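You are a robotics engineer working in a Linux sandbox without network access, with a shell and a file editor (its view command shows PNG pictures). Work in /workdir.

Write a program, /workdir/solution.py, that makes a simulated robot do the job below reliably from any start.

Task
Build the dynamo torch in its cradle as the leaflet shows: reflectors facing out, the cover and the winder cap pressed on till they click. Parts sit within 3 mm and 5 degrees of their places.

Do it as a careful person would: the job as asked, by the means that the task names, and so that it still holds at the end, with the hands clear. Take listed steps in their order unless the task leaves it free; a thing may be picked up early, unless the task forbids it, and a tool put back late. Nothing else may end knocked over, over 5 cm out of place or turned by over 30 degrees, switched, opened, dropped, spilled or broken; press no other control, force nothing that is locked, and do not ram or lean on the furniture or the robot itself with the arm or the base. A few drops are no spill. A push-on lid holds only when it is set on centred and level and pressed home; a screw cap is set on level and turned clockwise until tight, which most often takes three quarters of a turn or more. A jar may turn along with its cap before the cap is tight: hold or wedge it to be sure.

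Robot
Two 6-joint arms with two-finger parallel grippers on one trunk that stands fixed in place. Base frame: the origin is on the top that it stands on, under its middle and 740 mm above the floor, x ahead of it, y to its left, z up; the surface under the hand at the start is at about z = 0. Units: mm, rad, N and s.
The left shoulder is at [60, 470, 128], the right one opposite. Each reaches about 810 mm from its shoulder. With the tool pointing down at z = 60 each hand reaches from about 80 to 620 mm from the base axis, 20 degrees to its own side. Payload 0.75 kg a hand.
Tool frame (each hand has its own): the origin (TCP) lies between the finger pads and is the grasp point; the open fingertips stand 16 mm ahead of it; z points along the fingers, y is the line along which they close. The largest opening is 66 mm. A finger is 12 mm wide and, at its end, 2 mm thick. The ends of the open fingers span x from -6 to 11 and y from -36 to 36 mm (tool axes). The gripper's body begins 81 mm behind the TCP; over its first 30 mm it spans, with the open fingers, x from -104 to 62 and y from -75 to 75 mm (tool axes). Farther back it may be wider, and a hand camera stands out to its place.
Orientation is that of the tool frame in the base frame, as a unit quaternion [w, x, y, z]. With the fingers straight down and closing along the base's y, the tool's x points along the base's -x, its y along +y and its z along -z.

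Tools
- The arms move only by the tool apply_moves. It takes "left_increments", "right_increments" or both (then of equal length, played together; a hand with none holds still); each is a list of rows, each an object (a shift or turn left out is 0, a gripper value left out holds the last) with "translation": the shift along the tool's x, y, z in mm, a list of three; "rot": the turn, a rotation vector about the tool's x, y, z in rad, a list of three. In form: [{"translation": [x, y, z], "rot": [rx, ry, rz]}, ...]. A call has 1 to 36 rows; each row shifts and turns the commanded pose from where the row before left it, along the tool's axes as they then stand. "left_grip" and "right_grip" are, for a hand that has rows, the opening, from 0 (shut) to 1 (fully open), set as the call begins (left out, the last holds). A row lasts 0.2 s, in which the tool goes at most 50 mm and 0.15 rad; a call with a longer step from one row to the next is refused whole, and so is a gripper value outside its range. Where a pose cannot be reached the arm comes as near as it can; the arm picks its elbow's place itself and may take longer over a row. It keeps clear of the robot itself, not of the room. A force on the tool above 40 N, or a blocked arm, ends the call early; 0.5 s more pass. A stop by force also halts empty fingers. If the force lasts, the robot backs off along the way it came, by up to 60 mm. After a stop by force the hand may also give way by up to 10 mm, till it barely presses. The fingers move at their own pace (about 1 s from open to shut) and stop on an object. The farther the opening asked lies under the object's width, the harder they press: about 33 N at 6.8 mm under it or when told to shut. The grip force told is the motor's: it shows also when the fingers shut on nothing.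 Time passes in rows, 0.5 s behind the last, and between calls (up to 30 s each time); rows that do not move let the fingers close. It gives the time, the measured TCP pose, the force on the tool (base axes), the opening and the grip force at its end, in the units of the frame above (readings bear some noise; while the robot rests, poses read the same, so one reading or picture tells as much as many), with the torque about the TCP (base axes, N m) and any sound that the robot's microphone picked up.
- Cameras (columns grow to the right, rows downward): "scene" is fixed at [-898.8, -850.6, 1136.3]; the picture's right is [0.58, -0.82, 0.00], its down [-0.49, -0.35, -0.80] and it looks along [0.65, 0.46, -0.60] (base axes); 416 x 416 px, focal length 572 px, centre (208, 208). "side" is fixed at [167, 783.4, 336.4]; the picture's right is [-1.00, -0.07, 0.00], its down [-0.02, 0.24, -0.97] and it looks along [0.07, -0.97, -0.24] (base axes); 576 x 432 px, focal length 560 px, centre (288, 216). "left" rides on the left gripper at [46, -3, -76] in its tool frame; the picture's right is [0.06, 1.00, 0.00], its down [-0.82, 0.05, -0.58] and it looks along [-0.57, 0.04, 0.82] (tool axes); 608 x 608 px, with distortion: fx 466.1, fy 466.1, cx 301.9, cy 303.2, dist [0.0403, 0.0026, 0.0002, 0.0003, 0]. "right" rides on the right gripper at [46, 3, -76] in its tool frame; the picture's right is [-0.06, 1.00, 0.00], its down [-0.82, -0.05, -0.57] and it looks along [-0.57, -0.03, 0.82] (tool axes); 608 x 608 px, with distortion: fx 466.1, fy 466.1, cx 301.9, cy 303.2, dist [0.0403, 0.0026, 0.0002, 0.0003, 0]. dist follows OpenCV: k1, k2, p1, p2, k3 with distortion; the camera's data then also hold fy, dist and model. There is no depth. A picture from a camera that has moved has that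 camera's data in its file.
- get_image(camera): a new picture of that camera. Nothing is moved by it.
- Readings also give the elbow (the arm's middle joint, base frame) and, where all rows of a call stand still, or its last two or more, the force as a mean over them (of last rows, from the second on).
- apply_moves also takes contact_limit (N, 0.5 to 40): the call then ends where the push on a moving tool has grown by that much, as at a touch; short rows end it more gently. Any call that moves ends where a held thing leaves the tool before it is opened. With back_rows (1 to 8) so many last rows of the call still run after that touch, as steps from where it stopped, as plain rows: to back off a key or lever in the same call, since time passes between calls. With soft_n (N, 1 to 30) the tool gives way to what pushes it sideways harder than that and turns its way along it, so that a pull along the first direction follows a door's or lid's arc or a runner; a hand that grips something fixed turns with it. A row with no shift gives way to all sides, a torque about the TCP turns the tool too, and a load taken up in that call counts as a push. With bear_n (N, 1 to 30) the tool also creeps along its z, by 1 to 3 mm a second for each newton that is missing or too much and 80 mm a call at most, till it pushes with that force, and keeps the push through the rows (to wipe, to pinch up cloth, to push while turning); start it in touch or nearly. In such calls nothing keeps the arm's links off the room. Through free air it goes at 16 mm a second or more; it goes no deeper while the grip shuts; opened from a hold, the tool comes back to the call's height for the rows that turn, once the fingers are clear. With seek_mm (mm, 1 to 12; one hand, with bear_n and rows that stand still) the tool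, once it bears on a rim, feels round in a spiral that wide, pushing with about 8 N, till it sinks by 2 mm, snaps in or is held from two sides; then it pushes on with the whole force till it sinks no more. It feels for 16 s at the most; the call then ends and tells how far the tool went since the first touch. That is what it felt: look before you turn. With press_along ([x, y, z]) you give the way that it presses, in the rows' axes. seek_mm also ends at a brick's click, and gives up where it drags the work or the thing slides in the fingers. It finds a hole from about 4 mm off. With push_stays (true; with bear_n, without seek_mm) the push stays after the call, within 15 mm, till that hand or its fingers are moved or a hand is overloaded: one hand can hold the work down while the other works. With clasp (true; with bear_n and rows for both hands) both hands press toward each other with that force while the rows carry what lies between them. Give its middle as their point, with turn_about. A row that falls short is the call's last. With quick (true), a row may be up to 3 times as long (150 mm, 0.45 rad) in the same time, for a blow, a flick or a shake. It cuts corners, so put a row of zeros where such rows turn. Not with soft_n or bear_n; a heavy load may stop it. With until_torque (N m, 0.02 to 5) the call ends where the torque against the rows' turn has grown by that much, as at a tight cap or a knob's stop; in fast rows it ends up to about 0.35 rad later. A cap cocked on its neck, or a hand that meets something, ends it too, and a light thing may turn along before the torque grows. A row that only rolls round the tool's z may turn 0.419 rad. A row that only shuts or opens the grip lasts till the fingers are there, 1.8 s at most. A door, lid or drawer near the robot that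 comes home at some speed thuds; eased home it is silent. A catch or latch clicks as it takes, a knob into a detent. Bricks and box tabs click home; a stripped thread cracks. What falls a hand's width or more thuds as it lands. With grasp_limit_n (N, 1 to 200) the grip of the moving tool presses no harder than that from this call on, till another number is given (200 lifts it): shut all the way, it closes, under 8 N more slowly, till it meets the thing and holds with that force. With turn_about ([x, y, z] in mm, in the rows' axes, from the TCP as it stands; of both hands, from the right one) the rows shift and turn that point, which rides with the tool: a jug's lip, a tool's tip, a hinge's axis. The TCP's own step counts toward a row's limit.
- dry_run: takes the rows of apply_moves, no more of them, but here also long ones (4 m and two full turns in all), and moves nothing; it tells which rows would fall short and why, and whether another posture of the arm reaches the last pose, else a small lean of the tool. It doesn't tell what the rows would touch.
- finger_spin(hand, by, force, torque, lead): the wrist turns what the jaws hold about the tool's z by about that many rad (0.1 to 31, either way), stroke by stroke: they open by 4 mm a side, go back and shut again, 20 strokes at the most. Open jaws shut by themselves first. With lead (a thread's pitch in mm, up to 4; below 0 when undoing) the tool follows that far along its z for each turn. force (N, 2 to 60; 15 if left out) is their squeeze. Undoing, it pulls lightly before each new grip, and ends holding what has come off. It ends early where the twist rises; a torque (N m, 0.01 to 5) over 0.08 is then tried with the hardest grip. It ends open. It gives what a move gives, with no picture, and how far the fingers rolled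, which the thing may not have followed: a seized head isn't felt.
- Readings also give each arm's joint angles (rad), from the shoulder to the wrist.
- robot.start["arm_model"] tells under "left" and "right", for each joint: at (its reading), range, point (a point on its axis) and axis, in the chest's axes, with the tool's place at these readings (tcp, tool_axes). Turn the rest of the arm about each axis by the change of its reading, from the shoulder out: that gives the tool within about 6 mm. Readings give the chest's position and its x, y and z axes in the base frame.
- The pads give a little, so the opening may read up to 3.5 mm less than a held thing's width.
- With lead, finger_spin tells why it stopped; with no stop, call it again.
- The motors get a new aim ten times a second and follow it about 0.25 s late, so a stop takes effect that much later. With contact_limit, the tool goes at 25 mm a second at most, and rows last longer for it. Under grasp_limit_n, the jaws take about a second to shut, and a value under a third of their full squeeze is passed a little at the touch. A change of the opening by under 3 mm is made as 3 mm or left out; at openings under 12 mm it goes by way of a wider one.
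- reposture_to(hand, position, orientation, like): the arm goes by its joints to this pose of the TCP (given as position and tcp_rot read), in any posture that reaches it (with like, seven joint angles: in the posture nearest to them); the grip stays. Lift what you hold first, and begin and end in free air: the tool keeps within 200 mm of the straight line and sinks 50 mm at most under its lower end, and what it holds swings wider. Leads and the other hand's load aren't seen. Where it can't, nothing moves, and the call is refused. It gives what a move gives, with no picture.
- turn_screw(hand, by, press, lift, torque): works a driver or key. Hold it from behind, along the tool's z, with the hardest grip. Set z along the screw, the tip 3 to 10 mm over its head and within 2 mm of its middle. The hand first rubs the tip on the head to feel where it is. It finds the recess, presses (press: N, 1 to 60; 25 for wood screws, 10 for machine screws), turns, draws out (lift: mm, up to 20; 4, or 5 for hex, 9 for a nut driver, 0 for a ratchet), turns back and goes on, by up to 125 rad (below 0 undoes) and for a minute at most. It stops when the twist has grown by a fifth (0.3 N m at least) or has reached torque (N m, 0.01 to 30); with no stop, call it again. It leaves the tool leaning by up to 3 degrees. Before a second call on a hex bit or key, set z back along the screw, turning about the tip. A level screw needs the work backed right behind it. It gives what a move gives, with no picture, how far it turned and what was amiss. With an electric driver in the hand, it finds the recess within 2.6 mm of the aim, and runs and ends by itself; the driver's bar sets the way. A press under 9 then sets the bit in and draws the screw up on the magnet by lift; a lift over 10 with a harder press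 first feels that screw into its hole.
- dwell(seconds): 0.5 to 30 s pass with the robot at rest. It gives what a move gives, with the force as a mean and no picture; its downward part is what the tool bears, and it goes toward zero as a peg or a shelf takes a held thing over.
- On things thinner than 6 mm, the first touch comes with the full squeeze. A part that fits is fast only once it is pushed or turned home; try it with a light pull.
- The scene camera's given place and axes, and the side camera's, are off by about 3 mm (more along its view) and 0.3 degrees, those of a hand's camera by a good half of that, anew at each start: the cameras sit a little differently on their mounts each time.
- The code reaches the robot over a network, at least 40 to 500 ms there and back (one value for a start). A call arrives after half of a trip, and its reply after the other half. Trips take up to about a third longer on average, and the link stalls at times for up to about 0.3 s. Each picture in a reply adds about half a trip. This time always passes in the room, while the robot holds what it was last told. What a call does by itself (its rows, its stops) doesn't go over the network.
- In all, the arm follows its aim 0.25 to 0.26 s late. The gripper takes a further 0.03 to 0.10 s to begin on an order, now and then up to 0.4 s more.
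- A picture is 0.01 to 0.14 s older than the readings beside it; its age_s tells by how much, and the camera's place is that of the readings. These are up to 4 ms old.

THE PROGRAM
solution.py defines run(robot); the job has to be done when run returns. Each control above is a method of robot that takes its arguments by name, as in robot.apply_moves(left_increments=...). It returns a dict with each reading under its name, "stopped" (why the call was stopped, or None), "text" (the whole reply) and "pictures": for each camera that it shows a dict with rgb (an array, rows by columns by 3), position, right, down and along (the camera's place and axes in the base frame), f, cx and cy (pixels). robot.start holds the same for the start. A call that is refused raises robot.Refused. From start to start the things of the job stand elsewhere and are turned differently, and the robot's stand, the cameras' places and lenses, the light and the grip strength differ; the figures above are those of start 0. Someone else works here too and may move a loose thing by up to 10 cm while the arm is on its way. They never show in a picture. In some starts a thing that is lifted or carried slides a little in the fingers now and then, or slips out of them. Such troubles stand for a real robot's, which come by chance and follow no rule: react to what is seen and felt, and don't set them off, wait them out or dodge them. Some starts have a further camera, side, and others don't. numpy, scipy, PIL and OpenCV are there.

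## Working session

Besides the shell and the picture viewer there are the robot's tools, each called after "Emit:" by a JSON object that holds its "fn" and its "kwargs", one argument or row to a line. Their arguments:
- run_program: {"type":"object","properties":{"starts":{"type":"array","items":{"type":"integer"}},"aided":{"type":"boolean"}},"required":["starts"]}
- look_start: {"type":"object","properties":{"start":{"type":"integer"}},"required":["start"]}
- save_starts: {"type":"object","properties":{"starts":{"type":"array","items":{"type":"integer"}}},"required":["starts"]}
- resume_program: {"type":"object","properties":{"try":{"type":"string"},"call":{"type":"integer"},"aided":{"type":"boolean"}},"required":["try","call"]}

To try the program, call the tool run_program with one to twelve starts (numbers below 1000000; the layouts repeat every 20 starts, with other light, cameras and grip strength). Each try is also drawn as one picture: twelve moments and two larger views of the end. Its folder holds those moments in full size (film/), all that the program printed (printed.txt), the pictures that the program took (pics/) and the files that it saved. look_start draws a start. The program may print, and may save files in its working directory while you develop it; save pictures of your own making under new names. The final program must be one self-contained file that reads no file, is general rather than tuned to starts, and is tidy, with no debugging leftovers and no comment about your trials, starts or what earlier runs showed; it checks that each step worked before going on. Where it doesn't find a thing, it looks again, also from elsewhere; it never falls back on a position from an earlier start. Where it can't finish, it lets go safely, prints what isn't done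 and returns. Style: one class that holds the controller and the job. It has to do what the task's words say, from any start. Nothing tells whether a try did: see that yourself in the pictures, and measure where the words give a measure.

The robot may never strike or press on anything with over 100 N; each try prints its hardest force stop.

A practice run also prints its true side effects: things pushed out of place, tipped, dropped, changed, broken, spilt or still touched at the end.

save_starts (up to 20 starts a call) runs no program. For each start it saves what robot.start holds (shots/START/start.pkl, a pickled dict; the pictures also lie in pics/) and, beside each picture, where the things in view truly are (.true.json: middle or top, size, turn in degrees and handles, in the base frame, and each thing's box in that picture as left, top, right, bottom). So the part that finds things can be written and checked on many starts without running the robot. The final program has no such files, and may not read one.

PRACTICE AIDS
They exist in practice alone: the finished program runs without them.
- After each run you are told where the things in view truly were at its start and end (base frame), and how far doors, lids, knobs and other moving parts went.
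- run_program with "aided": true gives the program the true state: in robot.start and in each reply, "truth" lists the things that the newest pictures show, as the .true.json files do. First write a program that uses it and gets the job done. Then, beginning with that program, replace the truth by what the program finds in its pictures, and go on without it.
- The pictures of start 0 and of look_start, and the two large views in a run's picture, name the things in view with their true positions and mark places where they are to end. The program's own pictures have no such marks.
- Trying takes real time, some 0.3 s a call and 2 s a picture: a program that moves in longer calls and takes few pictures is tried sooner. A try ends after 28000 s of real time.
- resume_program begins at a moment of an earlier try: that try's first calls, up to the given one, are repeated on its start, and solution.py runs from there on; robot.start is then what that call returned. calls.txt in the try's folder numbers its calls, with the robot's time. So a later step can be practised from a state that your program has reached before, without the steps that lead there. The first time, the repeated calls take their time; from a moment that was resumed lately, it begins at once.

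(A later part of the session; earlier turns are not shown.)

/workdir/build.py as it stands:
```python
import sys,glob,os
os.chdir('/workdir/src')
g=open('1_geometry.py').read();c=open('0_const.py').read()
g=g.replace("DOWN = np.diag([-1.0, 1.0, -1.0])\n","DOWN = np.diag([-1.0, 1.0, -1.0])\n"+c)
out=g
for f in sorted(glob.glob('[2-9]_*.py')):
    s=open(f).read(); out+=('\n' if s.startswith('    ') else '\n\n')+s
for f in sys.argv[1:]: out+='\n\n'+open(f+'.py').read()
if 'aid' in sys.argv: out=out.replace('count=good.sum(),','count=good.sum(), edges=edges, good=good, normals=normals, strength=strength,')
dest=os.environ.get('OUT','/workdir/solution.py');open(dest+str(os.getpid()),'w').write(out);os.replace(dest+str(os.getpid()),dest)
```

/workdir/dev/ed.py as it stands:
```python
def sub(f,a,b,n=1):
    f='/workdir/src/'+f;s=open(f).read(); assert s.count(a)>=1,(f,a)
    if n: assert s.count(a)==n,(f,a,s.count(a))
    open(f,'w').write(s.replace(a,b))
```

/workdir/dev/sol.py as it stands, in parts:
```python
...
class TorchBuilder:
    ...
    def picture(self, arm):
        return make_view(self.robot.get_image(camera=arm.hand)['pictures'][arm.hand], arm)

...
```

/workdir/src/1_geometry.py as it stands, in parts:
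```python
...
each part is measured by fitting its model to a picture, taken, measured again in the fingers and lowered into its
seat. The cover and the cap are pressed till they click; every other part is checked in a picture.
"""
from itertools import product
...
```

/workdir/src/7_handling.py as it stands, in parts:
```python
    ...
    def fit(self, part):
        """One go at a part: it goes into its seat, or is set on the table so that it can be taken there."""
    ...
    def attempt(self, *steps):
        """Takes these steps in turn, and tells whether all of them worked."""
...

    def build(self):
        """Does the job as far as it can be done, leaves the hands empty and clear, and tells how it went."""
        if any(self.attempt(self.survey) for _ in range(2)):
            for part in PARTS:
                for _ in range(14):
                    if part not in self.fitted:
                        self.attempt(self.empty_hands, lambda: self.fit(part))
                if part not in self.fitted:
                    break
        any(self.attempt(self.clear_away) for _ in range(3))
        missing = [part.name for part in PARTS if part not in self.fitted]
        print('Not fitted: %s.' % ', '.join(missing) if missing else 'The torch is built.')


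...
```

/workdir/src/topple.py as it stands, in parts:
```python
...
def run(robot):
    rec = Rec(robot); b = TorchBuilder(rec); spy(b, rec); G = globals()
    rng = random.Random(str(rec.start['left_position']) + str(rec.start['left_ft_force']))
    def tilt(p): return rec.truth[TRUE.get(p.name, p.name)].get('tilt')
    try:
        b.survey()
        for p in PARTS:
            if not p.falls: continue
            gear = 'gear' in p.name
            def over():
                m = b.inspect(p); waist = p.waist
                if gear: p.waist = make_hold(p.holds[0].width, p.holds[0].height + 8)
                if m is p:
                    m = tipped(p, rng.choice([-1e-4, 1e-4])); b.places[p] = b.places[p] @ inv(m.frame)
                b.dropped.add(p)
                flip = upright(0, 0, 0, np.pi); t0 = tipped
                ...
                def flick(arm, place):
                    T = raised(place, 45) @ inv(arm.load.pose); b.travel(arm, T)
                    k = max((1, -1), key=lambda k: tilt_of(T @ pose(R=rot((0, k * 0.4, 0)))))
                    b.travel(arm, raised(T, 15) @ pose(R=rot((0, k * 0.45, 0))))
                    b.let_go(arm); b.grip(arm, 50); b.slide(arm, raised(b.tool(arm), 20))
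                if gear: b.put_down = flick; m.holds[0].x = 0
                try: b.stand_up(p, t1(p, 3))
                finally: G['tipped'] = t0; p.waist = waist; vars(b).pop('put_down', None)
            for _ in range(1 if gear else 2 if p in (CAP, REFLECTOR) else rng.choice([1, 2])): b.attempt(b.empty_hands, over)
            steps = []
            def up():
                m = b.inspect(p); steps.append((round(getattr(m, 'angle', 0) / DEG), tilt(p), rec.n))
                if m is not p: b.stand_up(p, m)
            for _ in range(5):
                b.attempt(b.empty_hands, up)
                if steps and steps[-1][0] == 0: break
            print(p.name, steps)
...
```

```bash
cd /workdir; sed -n 75,221p src/5_motion.py
```

```text
        push: the force straight down, in N, where the tool may be in touch."""
        before, heading, aims = self.joints(arm), np.zeros(6), []
        for q in path:
            moving = np.abs(q - before) > 0.0012
            heading, before = np.where(moving, np.sign(q - before), heading), np.where(moving, q, before)
            aims.append(q - arm.offset + lead(arm, q, heading, push or 0))
        poses, rows = forward(arm, np.array([arm.aim] + aims))[0], []
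        for a, b in zip(poses, poses[1:]):
            step = untwist(inv(a) @ b)
            n = int(max(np.linalg.norm(step[:3]) / 49, np.linalg.norm(step[3:]) / 0.148)) + 1
            rows += [{'translation': (rot(-step[3:] * i / n) @ step[:3] / n).tolist(), 'rot': (step[3:] / n).tolist()}
                     for i in range(n)]
        for first in range(0, len(rows), 36):
            self.send(arm, rows[first:first + 36], opening)
        arm.aim = aims[-1]
        if push is None:
            arm.trim += 0.3 * np.abs(heading) * np.clip(path[-1] - self.joints(arm), -0.012, 0.012)

    def bear(self, arm, push):
        self.follow(arm, [self.joints(arm)] * 2, push=push)

    def paced(self, arm, corners, speed):
        """Postures, one a row, through these corners at speed mm a row, eased at both ends."""
        corners = np.array(corners)
        poses = forward(arm, corners)[0]
        cost = [max(np.linalg.norm(step[:3]) / speed, np.linalg.norm(step[3:]) / 0.13, 1e-6)
                for step in (untwist(inv(a) @ b) for a, b in zip(poses, poses[1:]))]
        at = np.r_[0, np.cumsum(cost)]
        n = int(np.ceil(at[-1] + min(1.0, at[-1])))
        pace = np.minimum(1, np.minimum(np.arange(n) + 1, n - np.arange(n)) / 2)
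        times = at[-1] * np.cumsum(pace) / pace.sum()
        return np.stack([np.interp(times, at, column) for column in corners.T], 1)

    def line(self, arm, q, goal):
        """Postures along the straight way from posture q to the tool pose goal, or None."""
        T = forward(arm, q)[0]
        step = untwist(inv(T) @ goal)
        n = int(max(np.linalg.norm(step[:3]) / 12, np.linalg.norm(step[3:]) / 0.1)) + 1
        path = [q]
        for i in range(n):
            path.append(converge(arm, T @ twist(step * (i + 1) / n), path[-1]))
            if path[-1] is None:
                return None
        return path

    def slide(self, arm, goal, speed=15.0, push=None):
        """Moves the tool straight to goal."""
        path = self.line(arm, self.joints(arm), goal)
        if path is None:
            raise Trouble('the %s arm cannot reach that far' % arm.hand)
        self.follow(arm, self.paced(arm, path, speed), push=push)

    def is_at(self, arm, goal, within):
        """Whether the point between the fingertips is within so many mm of where the tool pose goal puts it."""
        error = untwist(inv(goal @ TIPS) @ self.tool(arm) @ TIPS)
        return max(np.hypot(*error[:2]), abs(error[2]) / 1.5, np.linalg.norm(error[3:]) * 35) < within

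    def settle(self, arm, goal, within, tries):
        """Corrects the tool's pose till it is within so many mm of goal, or the tries are used up."""
        for _ in range(tries):
            if not self.is_at(arm, goal, within):
                self.slide(arm, goal)

    def room(self, points, ignore=()):
        """How far these points are from the trunk and from all that is known on the table, but the things to ignore."""
        gaps = [trunk_distance(points)]
        gaps += [part.distance(apply(inv(T), points)) for part, T in self.places.items() if part not in ignore]
        if self.leaflet is not None:
            gaps.append(leaflet_distance(apply(inv(self.leaflet), points)))
        if self.clutter is not None:
            beside = self.clutter.query(points[..., :2], distance_upper_bound=200)[0] - 10
            gaps.append(np.maximum(beside, points[..., 2] - CLUTTER_TOP))
        return np.min(gaps, axis=0)

    def table_room(self, points, part):
        """How far these points of the table are from the arms' feet and from all else but the part."""
        return np.min([self.room(points, [part])] + [plinth_distance(arm, points) for arm in self.arms], axis=0)

    def clearance(self, arm, postures, opening, ignore=()):
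        """For each posture, how far the arm and its load stay from everything known, but the things to ignore."""
        hand, links = body_points(arm, postures, opening)
        if arm.load is not None and arm.load.part not in ignore:
            T = forward(arm, np.atleast_2d(postures))[0] @ arm.load.pose
            hand = np.concatenate([hand, apply_each(T, arm.load.part.outline)], 1)
        points = np.concatenate([hand, links], 1)
        girth = np.r_[np.zeros(hand.shape[1]), np.full(links.shape[1], 35.0)]
        gaps = [self.room(points, ignore)]
        if 'other arm' not in ignore:
            other = self.other(arm)
            other_hand, other_links = body_points(other, self.joints(other), other.opening)
            gaps += [cKDTree(other_hand[0]).query(points)[0] - 40, cKDTree(other_links[0]).query(points)[0] - 70]
        gaps = np.minimum((np.min(gaps, axis=0) - girth).min(1), plinth_distance(arm, hand).min(1))
        return np.where(is_barred(arm, postures, opening), np.minimum(gaps, 0), gaps)

    def spare_room(self, arm, way, opening):
        """How much more than a safe margin the arm keeps on this way; near its ends it needs no more than they have."""
        gaps, heights = self.clearance(arm, way, opening), (forward(arm, way)[0] @ TIPS)[:, 2, 3]
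        near_ends = np.min([gaps[end] - 2 + 60 * np.abs(way - way[end]).max(1) for end in (0, -1)], axis=0)
        margins = np.minimum(30 if arm.load is None else 18, near_ends)
        return min((gaps - margins).min(), heights.min() - min(40, heights[0] - 3, heights[-1] - 3))

    def route(self, arm, goal, opening):
        """The corners of a clear way to the posture goal: over the loose parts, and no higher than need be."""
        here = self.joints(arm)
        ends = [forward(arm, q)[0] for q in (here, goal)]
        hub = arm.points[1] + (230, -np.sign(arm.points[1][1]) * 260, 0)
        best, best_spare = None, -np.inf
        for height in (75, 95, 115, 140, 200, 290, 0):
            up, down = (self.line(arm, q, lifted(arm, T, height - T[2, 3]) if height > T[2, 3] else T)
                        for q, T in zip((here, goal), ends))
            if up is None or down is None:
                continue
            middle = posture(arm, pose((*hub[:2], max(height, 75)), DOWN))
            for between in ([], [np.r_[middle[:5], up[-1][5]], np.r_[middle[:5], down[-1][5]]]):
                turns = [up[-1]] + between + [down[-1]]
                across = [q for a, b in zip(turns, turns[1:])
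                          for q in np.linspace(a, b, int(np.abs(b - a).max() / 0.04) + 2)]
                way = np.array(up + across + down[::-1])
                spare = self.spare_room(arm, way, opening)
                if spare >= 0:
                    return way
                if spare > best_spare:
                    best, best_spare = way, spare
        if best_spare < -12:
            raise Trouble('the %s arm has no clear way' % arm.hand)
        return best

    def drive(self, arm, goal, opening=None):
        """Takes the tool through free air to the pose goal."""
        q = posture(arm, goal)
        if q is None:
            raise Trouble('the %s arm cannot reach that far' % arm.hand)
        self.anchor(arm)
        way = self.route(arm, q, max(arm.opening, opening or 0))
        arm.parked = False
        self.follow(arm, self.paced(arm, way, 45 if arm.load is None else 25), opening)

    def park(self, arm):
        if not arm.parked:
            x, y, _ = arm.points[1]
            self.drive(arm, pose((x + 230, y - np.sign(y) * 30, 230), DOWN))
            arm.parked = True

    def travel(self, arm, goal, opening=None):
        """Drives one arm, with the other one out of its way."""
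        self.park(self.other(arm))
        self.drive(arm, goal, opening)
```

```bash
cd /workdir/dev; python3 - <<'E'
from ed import sub
sub('7_handling.py',"""    def build(self):
""","""    def keep_at(self, part):
        \"\"\"Has one go after the other at the part, and tells whether it got fitted before too many of them failed.\"\"\"
        setbacks = 0
        for _ in range(14):
            setbacks += not self.attempt(self.empty_hands, lambda: self.fit(part))
            if part in self.fitted or setbacks == 8:
                break
        return part in self.fitted

    def build(self):
""")
sub('7_handling.py',"""                for _ in range(14):
                    if part not in self.fitted:
                        self.attempt(self.empty_hands, lambda: self.fit(part))
                if part not in self.fitted:
                    break
        any(self.attempt(self.clear_away) for _ in range(3))
""","""                if not self.keep_at(part):
                    break
        if not any(self.attempt(self.clear_away) for _ in range(3)):
            print('The hands could not be taken clear.')
""")
sub('1_geometry.py',"every other part is checked in a picture.\n","every other part is checked in a picture. A part that\nslips out of the fingers is looked for, and stood up again if it has fallen over.\n")
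E
cd ..; sed -n 30,250p src/1_geometry.py
```

```text
def pose(place=(0, 0, 0), R=np.eye(3)):
    T = np.eye(4)
    T[:3, :3], T[:3, 3] = R, place
    return T


def upright(x, y, z, yaw=0.0):
    return pose((x, y, z), rot((0, 0, yaw)))


def yaw_of(T):
    return np.arctan2(T[1, 0], T[0, 0])


def tilt_of(T):
    return np.arccos(min(1.0, abs(T[2, 2])))


def inv(T):
    return pose(-T[:3, :3].T @ T[:3, 3], T[:3, :3].T)


def apply(T, points):
    return np.asarray(points, float) @ T[:3, :3].T + T[:3, 3]


def apply_each(poses, points):
    return points @ poses[:, :3, :3].transpose(0, 2, 1) + poses[:, None, :3, 3]


def twist(six):
    return pose(six[:3], rot(six[3:]))


def untwist(T):
    return np.r_[T[:3, 3], rotvec(T[:3, :3])]


def apart(a, b, mm, rad):
    """How far the pose b is from a along and about each axis, in units of so many mm and rad."""
    return np.abs(untwist(inv(a) @ b)) / np.repeat((mm, rad), 3)


def raised(T, height):
    return pose((0, 0, height)) @ T


def unit(v):
    return v / np.maximum(np.linalg.norm(v, axis=-1, keepdims=True), 1e-12)


def wrap(angle, period=2 * np.pi):
    return (angle + period / 2) % period - period / 2


# ---------------------------------------------------------------- arms

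def skew(v):
    return np.array([[0, -v[2], v[1]], [v[2], 0, -v[0]], [-v[1], v[0], 0]])


def read_tool(reading, hand):
    w, x, y, z = reading[hand + '_tcp_rot']
    return pose(reading[hand + '_position'], Rotation.from_quat([x, y, z, w]).as_matrix())


def read_camera(picture):
    axes = np.array([picture['right'], picture['down'], picture['along']], float).T
    return pose(picture['position'], Rotation.from_matrix(axes).as_matrix())


def make_arm(start, hand):
    """The arm's chain of joints, and what is learnt about it while it works."""
    model = start['arm_model'][hand]
    real = [i for i, (low, high) in enumerate(model['range']) if high > low]
    chest = pose(start['chest position'], Rotation.from_matrix(np.array(start['chest axes']).T).as_matrix())
    points = apply(chest, np.array(model['point'])[real])
    axes = unit(np.array(model['axis'])[real] @ chest[:3, :3].T)
    screws = np.zeros((6, 4, 4))
    for screw, point, axis in zip(screws, points, axes):
        screw[:3, :3], screw[:3, 3] = skew(axis), np.cross(point, axis)
    tool = chest @ pose(model['tcp'], Rotation.from_matrix(np.array(model['tool_axes']).T).as_matrix())
    given_mount = inv(read_tool(start, hand)) @ read_camera(start['pictures'][hand])
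    return SimpleNamespace(
        hand=hand, real=real, zero=np.array(model['at'])[real], limits=np.array(model['range'])[real],
        points=points, axes=axes, screws=screws, tool=tool, given_mount=given_mount, mount=given_mount,
        finger_mount=given_mount, tint=np.zeros(2), offset=np.zeros(6), trim=np.zeros(6),
        read=None, aim=None, opening=0.0, load=None, parked=False, sightings=[], failures=[])


def forward(arm, q):
    """The tool's pose, and the joints' points and axes, for one posture or many."""
    q = np.asarray(q, float)
    T, points, axes = np.eye(4), [], []
    for j, screw in enumerate(arm.screws):
        angle = (q[..., j] - arm.zero[j])[..., None, None]
        T = T @ (np.eye(4) + np.sin(angle) * screw + (1 - np.cos(angle)) * (screw @ screw))
        points.append(T[..., :3, :3] @ arm.points[j] + T[..., :3, 3])
        axes.append(T[..., :3, :3] @ arm.axes[j])
    return T @ arm.tool, np.stack(points, -2), np.stack(axes, -2)


def lead(arm, q, heading, push):
    """How far the joints' aims must be ahead of posture q, for joints that move this way and a push down in N."""
    T, points, axes = forward(arm, q)
    levers = np.cross(axes, T[:3, 3] - points)[:, 2] / 1000
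    sag = levers * (JOINT_LOAD - push) / JOINT_STIFFNESS
    return sag + heading * (JOINT_PLAY + JOINT_PLAY_RISE * np.abs(levers)) + arm.trim


def converge(arm, goal, q):
    """The posture near q that puts the tool at goal, or None."""
    q = np.array(q, float)
    for _ in range(25):
        T, points, axes = forward(arm, q)
        error = np.r_[goal[:3, 3] - T[:3, 3], rotvec(goal[:3, :3] @ T[:3, :3].T)]
        step = np.linalg.lstsq(np.c_[np.cross(axes, T[:3, 3] - points), axes].T, error, rcond=None)[0]
        q += step * min(1.0, 0.5 / max(np.abs(step).max(), 1e-9))
        if np.abs(step).max() < 1e-5:
            return q
    return None


def wrist_of(arm, T):
    """From the shoulder to the wrist, with the tool in the pose T."""
    return apply(T @ inv(arm.tool), arm.points[4]) - arm.points[1]


def lifted(arm, T, height):
    """The tool pose T raised, and drawn in as far as the arm's reach needs."""
    wrist = wrist_of(arm, raised(T, height))
    excess = np.hypot(*wrist[:2]) - np.sqrt(max((WRIST_REACH - 1) ** 2 - wrist[2] ** 2, 0))
    return pose(-max(excess, 0) * unit(wrist * (1, 1, 0))) @ raised(T, height)


def posture(arm, goal):
    """The elbow-up posture that puts the tool at goal, well inside the arm's reach and ranges, or None."""
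    wrist = wrist_of(arm, goal)
    if np.linalg.norm(wrist) > WRIST_REACH:
        return None
    was = arm.points[4] - arm.points[1]
    waist = arm.zero[0] + arm.axes[0, 2] * (np.arctan2(wrist[1], wrist[0]) - np.arctan2(was[1], was[0]))
    q = np.array([wrap(waist), 0.2, 1.4, 0.0, 1.5, 0.0])
    q[5] = -wrap(yaw_of(inv(forward(arm, q)[0]) @ goal))
    q = converge(arm, goal, q)
    if q is None:
        return None
    q[5] = wrap(q[5])
    inside = np.all((q > arm.limits[:, 0] + 0.08) & (q < arm.limits[:, 1] - 0.08))
    return q if inside and abs(q[3]) < 1.2 and q[4] > 0.3 else None


def hand_points(opening):
    """Points on the outside of the fingers, their rail, the cameras and the wrist (tool axes)."""
    points = []
    for side in (-1, 1):
        for z, thick, x0, x1 in ((16, 3, -6, 9), (6, 7, -6, 11), (-6, 13, -6, 13), (-20, 20, -8, 17),
                                 (-40, 29, -12, 22), (-65, 40, -16, 28)):
            points += [(x, side * (opening / 2 + t), z) for x in (x0, x1) for t in (0, thick)]
        for z in (-81, -112):
            points += [(x, side * y, z) for x in (-30, 0, 30) for y in (25, 50, 75)]
        points += [(62, side * 22, z) for z in (-70, -112)]
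        points += [(x, side * 24, z) for x in (-104, -80, -55) for z in (-81, -135)]
        points += [(x, side * 38, z) for x in (-38, 0, 38) for z in (-145, -175, -205, -235)]
    return np.array(points, float)


def body_points(arm, q, opening):
    """Points that stand for the hand and the arm, for each of the postures q."""
    T, joints, _ = forward(arm, np.atleast_2d(q))
    hand = apply_each(T, hand_points(opening))
    share = np.linspace(0, 1, 9)[None, :, None]
    links = [joints[:, a, None] * (1 - share) + joints[:, b, None] * share for a, b in ((1, 2), (2, 4))]
    return hand, np.concatenate(links, 1)


# ---------------------------------------------------------------- distances to what stands about

def box_distance(points, low, high):
    beyond = np.maximum(low - points, points - high)
    return np.linalg.norm(np.maximum(beyond, 0), axis=-1) + np.minimum(beyond.max(-1), 0)


def drum_distance(points, radius, top):
    beyond = np.stack([np.hypot(points[..., 0], points[..., 1]) - radius, points[..., 2] - top], -1)
    return np.linalg.norm(np.maximum(beyond, 0), axis=-1) + np.minimum(beyond.max(-1), 0)


def trunk_distance(points):
    """The trunk: a stepped foot at the origin, and a tube that leans back from it."""
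    foot = [drum_distance(points, radius, top) for radius, top in ((51, 48), (42, 78), (30, 108))]
    along, rest = unit(np.array([-0.31, 0.0, 1.0])), points - (0, 0, 100)
    tube = np.linalg.norm(rest - np.maximum(rest @ along, 0)[..., None] * along, axis=-1) - 20
    return np.min(foot + [tube], axis=0)


def plinth_distance(arm, points):
    """An arm's own foot and shoulder, and the box behind them."""
    points = points - arm.points[1] * (1, 1, 0)
    drums = [drum_distance(points, radius, top) for radius, top in ((110, 16), (70, 82), (62, 200))]
    return np.min(drums + [box_distance(points, (-195, -60, 0), (0, 60, 62))], axis=0)


def is_barred(arm, q, opening):
    """For each posture, whether the robot would stop the hand short of it, for coming too near the arm's foot."""
    finger = [(-6, 0, 12), (13, 0, 12), (-28, 21, -46), (28, 21, -46), (-16, 34, -92), (16, 34, -92)]
    points = [(x, side * (opening / 2 + thick), z) for x, thick, z in finger for side in (-1, 1)]
    points += [(x, y, -90) for x in (-60, 50) for y in (-20, 20)]
    T = forward(arm, np.atleast_2d(q) - arm.offset)[0]
    return drum_distance(apply_each(T, points) - arm.points[1] * (1, 1, 0), 119, 116).min(1) < 0


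def leaflet_distance(points):
    """The leaflet on its stand, in its own axes: x along its foot, y back from it."""
    face = points[..., 2] * np.cos(LEAFLET_SLOPE) - points[..., 1] * np.sin(LEAFLET_SLOPE)
    return np.maximum(face, box_distance(points, (-LEAFLET_HALF, 0, 0), (LEAFLET_HALF, 195, LEAFLET_TOP)))
```

```bash
cd /workdir; cp -r src old/src_e; sed -i "s/if not p.falls: continue/if p not in (DYNAMO, CAP, SMALL_GEAR, CELLS): continue/; s/2 if p in (CAP, REFLECTOR) else rng.choice(\[1, 2\])/2/" src/topple.py; python3 build.py rec spy topple && python3 -c "import solution" && echo ok
```

```text
ok
```

Emit:
{"fn": "run_program", "kwargs": {
  "starts": [0,11],
  "aided": true
}}

```text
start 0: the program ran to its end; ended at 621 s after 391 calls; force stops 0; side effects: none; picture: runs/031_start0/film.png
truly, at the start (base frame, mm): reflector block middle [156.0, -56.0, 13.0], turned 57.0 degrees; cell pack middle [148.0, 153.0, 11.0], turned -131.0 degrees; dynamo middle [217.0, 82.0, 9.0], turned -51.0 degrees; small gear middle [369.0, -18.0, 7.0], turned -53.0 degrees; drive gear middle [343.0, -113.0, 15.0], turned -167.0 degrees; torch winder middle [60.0, -270.0, 13.0], turned 55.0 degrees; torch cover middle [279.0, -331.0, 13.0], turned -87.0 degrees; winder cap middle [158.0, 12.0, 6.0], turned 164.0 degrees; leaflet middle [533.0, -12.0, 133.0], turned -108.0 degrees; torch shell middle [256.0, -50.0, 29.0], turned -103.0 degrees; parts bin middle [421.0, -641.0, 63.0], turned -13.0 degrees
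truly, at the end (base frame, mm): reflector block middle [156.0, -56.0, 13.0], turned 57.0 degrees; cell pack middle [115.0, 100.0, 11.0], turned 120.0 degrees; dynamo middle [217.0, 123.0, 9.0], turned 98.0 degrees; small gear middle [397.0, -283.0, 7.0], turned 46.0 degrees; drive gear middle [343.0, -113.0, 15.0], turned -167.0 degrees; torch winder middle [60.0, -270.0, 13.0], turned 55.0 degrees; torch cover middle [279.0, -331.0, 13.0], turned -87.0 degrees; winder cap middle [115.0, 21.0, 6.0], turned -161.0 degrees; torch shell middle [256.0, -50.0, 29.0], turned -103.0 degrees; parts bin middle [421.0, -641.0, 63.0], turned -13.0 degrees; leaflet middle [533.0, -12.0, 133.0], turned -108.0 degrees
Setback: the cell pack is not where it was.
cell pack [(90, 90, 124), (0, 0, 149)]
dynamo [(180, 180, 204), (90, 90, 232), (0, 0, 257)]
Setback: the right arm cannot reach that far.
small gear [(134, 132, 300), (0, 0, 330)]
Setback: no arm can stand the winder cap up.
winder cap [(90, 90, 366), (0, 0, 391)]
time 620.6 391

start 11: the program ran to its end; ended at 712 s after 529 calls; force stops 0; side effects: none; picture: runs/031_start11/film.png
truly, at the start (base frame, mm): reflector block middle [289.0, 165.0, 13.0], turned -40.0 degrees; cell pack middle [186.0, 214.0, 11.0], turned -86.0 degrees; dynamo middle [237.0, -5.0, 9.0], turned -97.0 degrees; small gear middle [138.0, 100.0, 7.0], turned -60.0 degrees; drive gear middle [201.0, -134.0, 15.0], turned 77.0 degrees; torch winder middle [165.0, -283.0, 13.0], turned -116.0 degrees; torch cover middle [394.0, -300.0, 13.0], turned 137.0 degrees; winder cap middle [219.0, -269.0, 6.0], turned -112.0 degrees; torch shell middle [316.0, -59.0, 29.0], turned -95.0 degrees; leaflet middle [557.0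, 31.0, 133.0], turned -81.0 degrees
truly, at the end (base frame, mm): reflector block middle [289.0, 165.0, 13.0], turned -40.0 degrees; cell pack middle [189.0, 220.0, 11.0], turned 1.0 degrees; dynamo middle [196.0, 3.0, 9.0], turned -31.0 degrees; small gear middle [134.0, 105.0, 7.0], turned -132.0 degrees; drive gear middle [201.0, -134.0, 15.0], turned 77.0 degrees; torch winder middle [165.0, -283.0, 13.0], turned -116.0 degrees; torch cover middle [394.0, -300.0, 13.0], turned 137.0 degrees; winder cap middle [239.0, -323.0, 6.0], turned -63.0 degrees; torch shell middle [316.0, -59.0, 29.0], turned -95.0 degrees; parts bin middle [553.0, -624.0, 63.0], turned -5.0 degrees
cell pack [(180, 171, 135), (90, 90, 161), (180, 180, 187), (90, 90, 214), (0, 0, 240)]
dynamo [(180, 180, 303), (90, 90, 329), (0, 0, 358)]
Setback: the left arm cannot reach that far.
small gear [(134, 135, 391), (0, 0, 418)]
winder cap [(180, 180, 476), (90, 98, 502), (0, 0, 529)]
time 711.7 529
```

```bash
cd /workdir; python3 build.py && python3 -c "import solution" && wc solution.py; awk 'length>120{print FILENAME": "FNR}' solution.py; python3 -m pyflakes solution.py 2>&1 | head; grep -nE "open\(|pickle|truth|trial|debug|TODO" solution.py; grep -n "print" solution.py; python3 - <<'E'
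import ast,re
s=open('/workdir/solution.py').read();t=ast.parse(s)
names=[n.name for n in ast.walk(t) if isinstance(n,(ast.FunctionDef,ast.ClassDef))]+[x.id for n in t.body if isinstance(n,ast.Assign) for x in ast.walk(n.targets[0]) if isinstance(x,ast.Name)]
print('unused',[n for n in names if len(re.findall(r'\b'+n+r'\b',s))<2])
P=[945660,165461,119702,390843,492844,911625,259546,571168,107929,602830,262451,14752,228254,428975,294056,191937,961858,910599,803920,409341,168342,799923,836864,76425,146506,648947,648448,467449,133850,139671,2872,914733,6574,220635,812176,226957,174918,915799]
print([(p,p%20) for p in P])
E
sed -n 1,8p solution.py
```

```text
 1647 11153 87999 solution.py
python3.13: No module named pyflakes
1621:            print('Setback: %s.' % trouble)
1641:            print('The hands could not be taken clear.')
1643:        print('Not fitted: %s.' % ', '.join(missing) if missing else 'The torch is built.')
unused ['run', '__eq__', '__hash__', 'REFLECTOR', 'CELLS', 'DYNAMO', 'SMALL_GEAR', 'WINDER']
[(945660, 0), (165461, 1), (119702, 2), (390843, 3), (492844, 4), (911625, 5), (259546, 6), (571168, 8), (107929, 9), (602830, 10), (262451, 11), (14752, 12), (228254, 14), (428975, 15), (294056, 16), (191937, 17), (961858, 18), (910599, 19), (803920, 0), (409341, 1), (168342, 2), (799923, 3), (836864, 4), (76425, 5), (146506, 6), (648947, 7), (648448, 8), (467449, 9), (133850, 10), (139671, 11), (2872, 12), (914733, 13), (6574, 14), (220635, 15), (812176, 16), (226957, 17), (174918, 18), (915799, 19)]
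"""Builds the dynamo torch in its cradle, with two soft arms and their hand cameras.

The hands first look round the table and calibrate their arms on the torch's shell. Then, in the leaflet's order,
each part is measured by fitting its model to a picture, taken, measured again in the fingers and lowered into its
seat. The cover and the cap are pressed till they click; every other part is checked in a picture. A part that
slips out of the fingers is looked for, and stood up again if it has fallen over.
"""
from itertools import product
```

Emit:
{"fn": "run_program", "kwargs": {
  "starts": [945660,165461,119702,390843,492844,911625,259546,648947]
}}

```text
start 945660: the program ran to its end; ended at 497 s after 358 calls; force stops 0; side effects: none; picture: runs/032_start945660/film.png
truly, at the start (base frame, mm): reflector block middle [156.0, -56.0, 13.0], turned 57.0 degrees; cell pack middle [148.0, 153.0, 11.0], turned -131.0 degrees; dynamo middle [217.0, 82.0, 9.0], turned -51.0 degrees; small gear middle [369.0, -18.0, 7.0], turned -53.0 degrees; drive gear middle [343.0, -113.0, 15.0], turned -167.0 degrees; torch winder middle [60.0, -270.0, 13.0], turned 55.0 degrees; torch cover middle [279.0, -331.0, 13.0], turned -87.0 degrees; winder cap middle [158.0, 12.0, 6.0], turned 164.0 degrees; torch shell middle [256.0, -50.0, 29.0], turned -103.0 degrees; insulating tape middle [657.0, 413.0, 10.0], turned -103.0 degrees; leaflet middle [533.0, -12.0, 133.0], turned -108.0 degrees; parts bin middle [421.0, -641.0, 63.0], turned -13.0 degrees
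truly, at the end (base frame, mm): reflector block middle [268.0, 2.0, 29.0], turned -103.0 degrees; cell pack middle [263.0, -20.0, 27.0], turned -103.0 degrees; dynamo middle [258.0, -44.0, 25.0], turned -64.0 degrees; small gear middle [253.0, -65.0, 36.0], turned -5.0 degrees; drive gear middle [247.0, -92.0, 52.0], turned -13.0 degrees; torch winder middle [253.0, -69.0, 62.0], turned -103.0 degrees; torch cover middle [256.0, -50.0, 35.0], turned -102.0 degrees; winder cap middle [247.0, -92.0, 67.0], turned 61.0 degrees; parts bin middle [421.0, -641.0, 63.0], turned -13.0 degrees; insulating tape middle [657.0, 413.0, 10.0], turned -103.0 degrees; torch shell middle [256.0, -50.0, 29.0], turned -103.0 degrees
The torch is built.

start 165461: the program ran to its end; ended at 508 s after 363 calls; force stops 0; side effects: none; picture: runs/032_start165461/film.png
truly, at the start (base frame, mm): reflector block middle [82.0, 170.0, 13.0], turned -68.0 degrees; cell pack middle [208.0, 191.0, 11.0], turned -88.0 degrees; dynamo middle [369.0, 338.0, 9.0], turned -174.0 degrees; small gear middle [296.0, 204.0, 7.0], turned 115.0 degrees; drive gear middle [215.0, -138.0, 15.0], turned -3.0 degrees; torch winder middle [119.0, -107.0, 13.0], turned -139.0 degrees; torch cover middle [225.0, -244.0, 13.0], turned -168.0 degrees; winder cap middle [143.0, -51.0, 6.0], turned -34.0 degrees; leaflet middle [520.0, 37.0, 133.0], turned -92.0 degrees; torch shell middle [234.0, 38.0, 29.0], turned -91.0 degrees
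truly, at the end (base frame, mm): reflector block middle [235.0, 91.0, 29.0], turned -91.0 degrees; cell pack middle [234.0, 69.0, 27.0], turned 89.0 degrees; dynamo middle [234.0, 43.0, 25.0], turned -85.0 degrees; small gear middle [234.0, 23.0, 36.0], turned -157.0 degrees; drive gear middle [233.0, -5.0, 52.0], turned -91.0 degrees; torch winder middle [234.0, 19.0, 62.0], turned -91.0 degrees; torch cover middle [234.0, 38.0, 35.0], turned -91.0 degrees; winder cap middle [233.0, -5.0, 67.0], turned -125.0 degrees; parts bin middle [515.0, -506.0, 63.0], turned -1.0 degrees; insulating tape middle [531.0, 574.0, 10.0], turned -91.0 degrees
The torch is built.

start 119702: the program ran to its end; ended at 571 s after 404 calls; force stops 0; side effects: none; picture: runs/032_start119702/film.png
truly, at the start (base frame, mm): reflector block middle [224.0, 212.0, 13.0], turned -57.0 degrees; cell pack middle [320.0, 118.0, 11.0], turned -96.0 degrees; dynamo middle [212.0, 269.0, 9.0], turned 170.0 degrees; small gear middle [50.0, 81.0, 7.0], turned -25.0 degrees; drive gear middle [280.0, -115.0, 15.0], turned -143.0 degrees; torch winder middle [17.0, -314.0, 13.0], turned -49.0 degrees; torch cover middle [396.0, -210.0, 13.0], turned -151.0 degrees; winder cap middle [143.0, -61.0, 6.0], turned -8.0 degrees; leaflet middle [470.0, 90.0, 133.0], turned -97.0 degrees; torch shell middle [208.0, 56.0, 29.0], turned -93.0 degrees
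truly, at the end (base frame, mm): reflector block middle [210.0, 110.0, 29.0], turned -93.0 degrees; cell pack middle [210.0, 86.0, 27.0], turned -93.0 degrees; dynamo middle [209.0, 62.0, 25.0], turned -104.0 degrees; small gear middle [207.0, 42.0, 36.0], turned -1.0 degrees; drive gear middle [206.0, 13.0, 52.0], turned 87.0 degrees; torch winder middle [208.0, 37.0, 62.0], turned -93.0 degrees; torch cover middle [208.0, 56.0, 35.0], turned -93.0 degrees; winder cap middle [206.0, 13.0, 67.0], turned -161.0 degrees; parts bin middle [468.0, -499.0, 63.0], turned -3.0 degrees; insulating tape middle [526.0, 579.0, 10.0], turned -93.0 degrees; leaflet middle [470.0, 90.0, 133.0], turned -97.0 degrees; torch shell middle [208.0, 56.0, 29.0], turned -93.0 degrees
Setback: the small gear is not where it was.
The torch is built.

start 390843: the program ran to its end; ended at 514 s after 381 calls; force stops 0; side effects: none; picture: runs/032_start390843/film.png
truly, at the start (base frame, mm): reflector block middle [402.0, 59.0, 13.0], turned -18.0 degrees; cell pack middle [255.0, 375.0, 11.0], turned -139.0 degrees; dynamo middle [237.0, 320.0, 9.0], turned -154.0 degrees; small gear middle [402.0, 122.0, 7.0], turned 109.0 degrees; drive gear middle [142.0, -65.0, 15.0], turned 46.0 degrees; torch winder middle [314.0, -163.0, 13.0], turned 79.0 degrees; torch cover middle [143.0, 59.0, 13.0], turned 51.0 degrees; winder cap middle [174.0, 215.0, 6.0], turned 75.0 degrees; parts bin middle [532.0, -484.0, 63.0], turned -4.0 degrees; leaflet middle [568.0, 166.0, 133.0], turned -95.0 degrees; torch shell middle [285.0, 77.0, 29.0], turned -94.0 degrees; insulating tape middle [615.0, 593.0, 10.0], turned -94.0 degrees
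truly, at the end (base frame, mm): reflector block middle [289.0, 130.0, 29.0], turned -94.0 degrees; cell pack middle [287.0, 107.0, 27.0], turned -94.0 degrees; dynamo middle [285.0, 83.0, 25.0], turned -67.0 degrees; small gear middle [283.0, 62.0, 36.0], turned 135.0 degrees; drive gear middle [281.0, 34.0, 52.0], turned -5.0 degrees; torch winder middle [283.0, 58.0, 62.0], turned -95.0 degrees; torch cover middle [284.0, 77.0, 35.0], turned -95.0 degrees; winder cap middle [281.0, 34.0, 67.0], turned 161.0 degrees; parts bin middle [532.0, -484.0, 63.0], turned -4.0 degrees; leaflet middle [568.0, 166.0, 133.0], turned -95.0 degrees; insulating tape middle [615.0, 593.0, 10.0], turned -94.0 degrees; torch shell middle [284.0, 77.0, 29.0], turned -94.0 degrees
Setback: the winder cap is not where it was.
The torch is built.

start 492844: the program ran to its end; ended at 657 s after 480 calls; force stops 0; side effects: none; picture: runs/032_start492844/film.png
truly, at the start (base frame, mm): reflector block middle [448.0, -88.0, 13.0], turned -79.0 degrees; cell pack middle [427.0, -10.0, 11.0], turned 11.0 degrees; dynamo middle [119.0, 85.0, 9.0], turned 120.0 degrees; small gear middle [215.0, 115.0, 7.0], turned -91.0 degrees; drive gear middle [396.0, 117.0, 15.0], turned -66.0 degrees; torch winder middle [214.0, -298.0, 13.0], turned -172.0 degrees; torch cover middle [518.0, -296.0, 13.0], turned 2.0 degrees; winder cap middle [467.0, -14.0, 6.0], turned -62.0 degrees; torch shell middle [353.0, -42.0, 29.0], turned -93.0 degrees; leaflet middle [627.0, -9.0, 133.0], turned -96.0 degrees
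truly, at the end (base frame, mm): reflector block middle [356.0, 11.0, 29.0], turned -93.0 degrees; cell pack middle [354.0, -12.0, 27.0], turned 88.0 degrees; dynamo middle [353.0, -36.0, 25.0], turned 30.0 degrees; small gear middle [351.0, -57.0, 36.0], turned 174.0 degrees; drive gear middle [351.0, -85.0, 52.0], turned 177.0 degrees; torch winder middle [352.0, -62.0, 62.0], turned -93.0 degrees; torch cover middle [353.0, -42.0, 35.0], turned -93.0 degrees; winder cap middle [351.0, -85.0, 67.0], turned 144.0 degrees; parts bin middle [617.0, -595.0, 63.0], turned -3.0 degrees; insulating tape middle [668.0, 483.0, 10.0], turned -93.0 degrees
Setback: the right arm cannot reach that far.
The torch is built.

start 911625: the program ran to its end; ended at 993 s after 668 calls; force stops 0; side effects: none; picture: runs/032_start911625/film.png
truly, at the start (base frame, mm): reflector block middle [287.0, 344.0, 13.0], turned 123.0 degrees; cell pack middle [351.0, 244.0, 11.0], turned -130.0 degrees; dynamo middle [470.0, 77.0, 9.0], turned 50.0 degrees; small gear middle [192.0, 92.0, 7.0], turned -104.0 degrees; drive gear middle [459.0, 170.0, 15.0], turned -97.0 degrees; torch winder middle [492.0, -86.0, 13.0], turned -127.0 degrees; torch cover middle [495.0, -268.0, 13.0], turned 165.0 degrees; winder cap middle [392.0, -73.0, 6.0], turned 174.0 degrees; torch shell middle [360.0, 63.0, 29.0], turned -80.0 degrees; leaflet middle [636.0, 160.0, 133.0], turned -78.0 degrees
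truly, at the end (base frame, mm): reflector block middle [351.0, 116.0, 29.0], turned -80.0 degrees; cell pack middle [354.0, 93.0, 27.0], turned -80.0 degrees; dynamo middle [359.0, 69.0, 25.0], turned 159.0 degrees; small gear middle [362.0, 48.0, 36.0], turned -5.0 degrees; drive gear middle [367.0, 20.0, 52.0], turned 10.0 degrees; torch winder middle [363.0, 44.0, 62.0], turned -80.0 degrees; torch cover middle [360.0, 63.0, 35.0], turned -80.0 degrees; winder cap middle [367.0, 20.0, 67.0], turned -114.0 degrees; insulating tape middle [553.0, 645.0, 10.0], turned -80.0 degrees; torch shell middle [360.0, 63.0, 29.0], turned -80.0 degrees
Setback: the reflector block is not where it was.
Setback: the dynamo does not go into its place.
The torch is built.

start 259546: the program ran to its end; ended at 695 s after 395 calls; force stops 0; side effects: none; picture: runs/032_start259546/film.png
truly, at the start (base frame, mm): reflector block middle [407.0, -14.0, 13.0], turned -167.0 degrees; cell pack middle [158.0, 126.0, 11.0], turned -136.0 degrees; dynamo middle [401.0, 65.0, 9.0], turned 150.0 degrees; small gear middle [440.0, 219.0, 7.0], turned 70.0 degrees; drive gear middle [187.0, -119.0, 15.0], turned -123.0 degrees; torch winder middle [51.0, -162.0, 13.0], turned -107.0 degrees; torch cover middle [293.0, -225.0, 13.0], turned -144.0 degrees; winder cap middle [109.0, -100.0, 6.0], turned -133.0 degrees; torch shell middle [295.0, 29.0, 29.0], turned -95.0 degrees; leaflet middle [560.0, -62.0, 133.0], turned -93.0 degrees
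truly, at the end (base frame, mm): reflector block middle [301.0, 81.0, 29.0], turned -95.0 degrees; cell pack middle [298.0, 59.0, 27.0], turned -95.0 degrees; dynamo middle [296.0, 34.0, 25.0], turned -154.0 degrees; small gear middle [294.0, 14.0, 36.0], turned 152.0 degrees; drive gear middle [291.0, -14.0, 52.0], turned 175.0 degrees; torch winder middle [293.0, 9.0, 62.0], turned -95.0 degrees; torch cover middle [295.0, 28.0, 35.0], turned -95.0 degrees; winder cap middle [291.0, -14.0, 67.0], turned 133.0 degrees; parts bin middle [536.0, -535.0, 63.0], turned -5.0 degrees; insulating tape middle [632.0, 541.0, 10.0], turned -95.0 degrees
The torch is built.

start 648947: the program ran to its end; ended at 539 s after 352 calls; force stops 0; side effects: none; picture: runs/032_start648947/film.png
truly, at the start (base frame, mm): reflector block middle [347.0, 214.0, 13.0], turned 8.0 degrees; cell pack middle [76.0, 95.0, 11.0], turned -35.0 degrees; dynamo middle [276.0, 190.0, 9.0], turned 148.0 degrees; small gear middle [99.0, -4.0, 7.0], turned 42.0 degrees; drive gear middle [347.0, 9.0, 15.0], turned 109.0 degrees; torch winder middle [366.0, -306.0, 13.0], turned -59.0 degrees; torch cover middle [29.0, -154.0, 13.0], turned -26.0 degrees; winder cap middle [272.0, -144.0, 6.0], turned -79.0 degrees; torch shell middle [216.0, 0.0, 29.0], turned -92.0 degrees; leaflet middle [494.0, 25.0, 133.0], turned -92.0 degrees; insulating tape middle [522.0, 531.0, 10.0], turned -92.0 degrees
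truly, at the end (base frame, mm): reflector block middle [218.0, 54.0, 29.0], turned -92.0 degrees; cell pack middle [216.0, 31.0, 27.0], turned 88.0 degrees; dynamo middle [216.0, 6.0, 25.0], turned -123.0 degrees; small gear middle [215.0, -15.0, 36.0], turned -50.0 degrees; drive gear middle [215.0, -43.0, 52.0], turned -91.0 degrees; torch winder middle [216.0, -19.0, 62.0], turned -91.0 degrees; torch cover middle [216.0, 0.0, 35.0], turned -91.0 degrees; winder cap middle [215.0, -43.0, 67.0], turned -170.0 degrees; parts bin middle [489.0, -549.0, 63.0], turned -2.0 degrees; insulating tape middle [522.0, 531.0, 10.0], turned -92.0 degrees
The torch is built.
```

```bash
cd /workdir; cp solution.py old/final_e.py; python3 build.py rec spy; ls runs/032_start911625 runs/032_start911625/pics | head -20; ls runs/032_start911625/pics | wc -l
```

```text
runs/032_start911625:
calls.txt
film
film.png
pics
printed.txt
solution.py

runs/032_start911625/pics:
000_left.json
000_left.png
000_right.json
000_right.png
000_scene.json
000_scene.png
000_side.json
000_side.png
006_left.json
006_left.png
009_left.json
264
```

Emit:
{"fn": "run_program", "kwargs": {
  "starts": [492844,911625],
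  "aided": true
}}

```text
start 492844: the program ran to its end; ended at 766 s after 561 calls; force stops 0; side effects: none; picture: runs/033_start492844/film.png
truly, at the start (base frame, mm): reflector block middle [448.0, -88.0, 13.0], turned -79.0 degrees; cell pack middle [427.0, -10.0, 11.0], turned 11.0 degrees; dynamo middle [119.0, 85.0, 9.0], turned 120.0 degrees; small gear middle [215.0, 115.0, 7.0], turned -91.0 degrees; drive gear middle [396.0, 117.0, 15.0], turned -66.0 degrees; torch winder middle [214.0, -298.0, 13.0], turned -172.0 degrees; torch cover middle [518.0, -296.0, 13.0], turned 2.0 degrees; winder cap middle [467.0, -14.0, 6.0], turned -62.0 degrees; torch shell middle [353.0, -42.0, 29.0], turned -93.0 degrees; leaflet middle [627.0, -9.0, 133.0], turned -96.0 degrees
truly, at the end (base frame, mm): reflector block middle [356.0, 12.0, 29.0], turned -93.0 degrees; cell pack middle [354.0, -12.0, 27.0], turned 87.0 degrees; dynamo middle [353.0, -36.0, 25.0], turned 29.0 degrees; small gear middle [352.0, -57.0, 36.0], turned 154.0 degrees; drive gear middle [351.0, -84.0, 52.0], turned 177.0 degrees; torch winder middle [352.0, -61.0, 62.0], turned -93.0 degrees; torch cover middle [353.0, -42.0, 35.0], turned -93.0 degrees; winder cap middle [351.0, -84.0, 67.0], turned 147.0 degrees; parts bin middle [617.0, -595.0, 63.0], turned -3.0 degrees; insulating tape middle [668.0, 483.0, 10.0], turned -93.0 degrees
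Setback: the right arm cannot reach that far.
Setback: the drive gear is not where it was.
Setback: the winder is not where it was.
Setback: the winder is not where it was.
The torch is built.
time 765.5 561 fitted 8

start 911625: the program ran to its end; ended at 738 s after 458 calls; force stops 0; side effects: none; picture: runs/033_start911625/film.png
truly, at the start (base frame, mm): reflector block middle [287.0, 344.0, 13.0], turned 123.0 degrees; cell pack middle [351.0, 244.0, 11.0], turned -130.0 degrees; dynamo middle [470.0, 77.0, 9.0], turned 50.0 degrees; small gear middle [192.0, 92.0, 7.0], turned -104.0 degrees; drive gear middle [459.0, 170.0, 15.0], turned -97.0 degrees; torch winder middle [492.0, -86.0, 13.0], turned -127.0 degrees; torch cover middle [495.0, -268.0, 13.0], turned 165.0 degrees; winder cap middle [392.0, -73.0, 6.0], turned 174.0 degrees; torch shell middle [360.0, 63.0, 29.0], turned -80.0 degrees; leaflet middle [636.0, 160.0, 133.0], turned -78.0 degrees
truly, at the end (base frame, mm): reflector block middle [351.0, 116.0, 29.0], turned -80.0 degrees; cell pack middle [354.0, 93.0, 27.0], turned -80.0 degrees; dynamo middle [359.0, 69.0, 25.0], turned 147.0 degrees; small gear middle [363.0, 48.0, 36.0], turned -3.0 degrees; drive gear middle [367.0, 21.0, 52.0], turned 10.0 degrees; torch winder middle [363.0, 44.0, 62.0], turned -80.0 degrees; torch cover middle [360.0, 63.0, 35.0], turned -80.0 degrees; winder cap middle [367.0, 21.0, 67.0], turned -85.0 degrees; insulating tape middle [553.0, 645.0, 10.0], turned -80.0 degrees; torch shell middle [360.0, 63.0, 29.0], turned -80.0 degrees
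The torch is built.
time 737.9 458 fitted 8
```

```bash
cd /workdir; python3 build.py; grep -B5 -A3 "!! Setback" runs/033_start492844/log.txt | cut -c1-190; echo; sed -n '/plan dynamo/,/seated dynamo/p' runs/033_start911625/log.txt | cut -c1-170; ls runs/032_start911625/pics/*.png | sed 's/.*\///; s/.png//; s/_left/l/; s/_right/r/' | tr '\n' ' '; sed -n 300,303p runs/032_start911625/calls.txt | cut -c1-250
```

```text
 121 locate cell pack True suits 0.82 fit 0.98 n 168 [ 0.2  -1.4   0.19 10.12] [430.87 -15.07   0.19] 10 w 1.00 s 339 T [427.0, -10.0, 11.0] y11.0 t0 
 121 == plan cell pack right gap 9 hold 0 lean 11 [ 460. -100.]
 124 locate cell pack True suits 0.77 fit 0.78 n 99 [ 1.1   1.15 -1.23  0.7 ] [431.75 -13.74  -1.04] 11 w 0.71 s 126 T [427.0, -10.0, 11.0] y11.0 t0 
 126 locate cell pack True suits 0.76 fit 0.73 n 93 [ 0.05  0.14  0.41 -0.04] [431.78 -13.59  -0.63] 11 w 0.97 s 208 T [427.0, -10.0, 11.0] y11.0 t0 
 131    load fit 0.71 n 72 of 15 [-3.46  0.18 30.67] [  0.07 -15.21  -0.1 ] open 33.0
 132 !! Setback: the right arm cannot reach that far.
 137    load fit 0.62 n 63 of 4 [-3.3   0.09 30.87] [  0.04 -16.14  -0.09] open 33.0
 142    lower [0 0] from [ 0.39 -0.7   4.39] to [ 1.01  0.5  -1.01] 
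 143    load fit 0.61 n 62 of 4 [-3.31  0.11 31.16] [  0.03 -15.94  -0.07] open 33.0
--
 307    lower [0 0] from [0.76 0.37 1.61] to [ 0.79 -0.98 -0.23] 
 308    load fit 0.72 n 81 of 4 [ 1.66  0.2  31.18] [ 0.05  1.01 -0.25] open 6.8
 314 locate drive gear True suits 0.97 fit 0.80 n 204 [ 0.27  0.62 -0.1   2.  ] [221.06  59.73  -0.1 ] 2 w 0.87 s 362 T [217.0, 63.0, 15.0] y-90.0 t0 
 314 == plan drive gear right gap 18 hold 0 lean 0 
 319 locate drive gear False suits 0.00 T [247.0, 116.0, 15.0] y-91.0 t0 
 319 !! Setback: the drive gear is not where it was.
 324 locate drive gear False suits 0.28 T [247.0, 116.0, 15.0] y-91.0 t0 
 330 find drive gear 3 [250.03 112.53] 0 T [247.0, 116.0, 15.0] y-91.0 t0
 333 locate drive gear True suits 0.96 fit 0.80 n 198 [ 0.37 -0.09 -0.21  0.  ] [250.41 112.43  -0.21] 0 w 0.84 s 335 T [247.0, 116.0, 15.0] y-91.0 t0 
--
 435    press True seated 6 sank 1.1 F [5.2, 6.8, 22.6]
 441 locate winder True suits 0.91 fit 0.78 n 222 [ -47.72   -2.84   -1.48 -172.15] [ 192.43 -304.22   -1.48] -172 w 0.88 s 419 T [214.0, -298.0, 13.0] y-172.0 t0 
 441 == plan winder right gap 18 hold 0 lean 0 
 444 locate winder True suits 0.95 fit 0.65 n 93 [-0.28 -0.38  1.91  0.04] [ 192.65 -303.81    0.43] -172 w 0.77 s 153 T [214.0, -298.0, 13.0] y-172.0 t0 
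 446 locate winder False suits 0.91 T [214.0, -298.0, 13.0] y-172.0 t0 
 446 !! Setback: the winder is not where it was.
 449 locate winder True suits 0.92 fit 0.78 n 217 [ -47.23   -3.59   -1.86 -172.33] [ 192.43 -304.16   -1.44] -172 w 0.88 s 412 T [214.0, -298.0, 13.0] y-172.0 t0 
 449 == plan winder right gap 18 hold 0 lean 0 
 452 locate winder True suits 0.94 fit 0.64 n 95 [-0.17 -0.27  1.89  0.19] [ 192.56 -303.87    0.46] -172 w 0.80 s 164 T [214.0, -298.0, 13.0] y-172.0 t0 
 454 locate winder False suits 0.91 T [214.0, -298.0, 13.0] y-172.0 t0 
 454 !! Setback: the winder is not where it was.
 457 locate winder True suits 0.92 fit 0.79 n 221 [ -47.35   -3.52   -1.75 -172.26] [ 192.23 -304.16   -1.29] -172 w 0.91 s 427 T [214.0, -298.0, 13.0] y-172.0 t0 
 457 == plan winder right gap 18 hold 0 lean 0 
 460 locate winder True suits 0.96 fit 0.64 n 95 [-0.38 -0.1   1.87  0.14] [ 192.6  -304.02    0.58] -172 w 0.78 s 168 T [214.0, -298.0, 13.0] y-172.0 t0 

 146 == plan dynamo left gap 18 hold 0 lean 0 
 149 locate dynamo True suits 0.77 fit 0.78 n 77 [ 0.   -0.33 -0.3   0.  ] [472.99  86.14  -0.38] 0 w 0.75 s 116 T [470.0, 77.0, 9.0] y50.0 t0 
 153 locate dynamo True suits 0.78 fit 0.76 n 85 [-0.06  0.26  0.17 -0.  ] [472.93  86.4   -0.21] 0 w 0.71 s 117 T [470.0, 77.0, 9.0] y50.0 t0 
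 159    load fit 0.78 n 65 of 15 [ 3.47  0.09 22.86] [ 0.04 -0.38 -0.  ] open 20.5
 163    load fit 0.70 n 58 of 4 [ 3.59  0.01 22.65] [-0.05 -0.84  0.  ] open 20.5
 163    seat fit 0.64 n 275 [0.17 0.06 0.07]
 170    lower [0. 0.] from [ 0.17 -0.3   8.38] to [-0.88 -0.2  -0.5 ] 
 171    load fit 0.69 n 41 of 4 [ 3.66  0.   22.08] [-0.08 -1.47  0.01] open 20.5
 178    seated dynamo fit 0.76 n 55 [-0.36  0.07  0.63  0.04 -0.24  0.03] T [358.0, 69.0, 25.0] y152.0 t0 True
000l 000r 000_scene 000_side 006l 009l 013l 017l 020l 024l 028l 034r 038r 042r 046r 049r 053r 057r 061r 065r 069r 072r 076r 082l 086l 091l 095l 100l 104l 108l 111l 114l 118l 122l 125l 127l 133l 138l 147l 155l 159l 162l 166l 173l 177l 188l 196l 199l 202l 204l 210l 214l 221l 228l 234l 243l 252l 260l 266l 277l 287l 295l 302l 308l 315l 324l 330l 340l 352l 359l 368l 380l 385l 390l 396l 400l 402l 407l 411l 421l 428l 431l 434l 437l 443l 447l 455l 463l 466l 469l 472l 477l 481l 490l 497l 502r 505r 508r 516r 520r 526r 532r 538l 542l 547l 552l 571l 587r 590r 592r 597r 601r 607r 614r 619l 622l 630l 635l 646l 653l 658r 661r 665r 670r 675r 680r 686r 691l 695l 700l 704l 713l 300 448.8 s get_image
301 450.6 s apply_moves
302 451.6 s apply_moves
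303 452.6 s apply_moves
```

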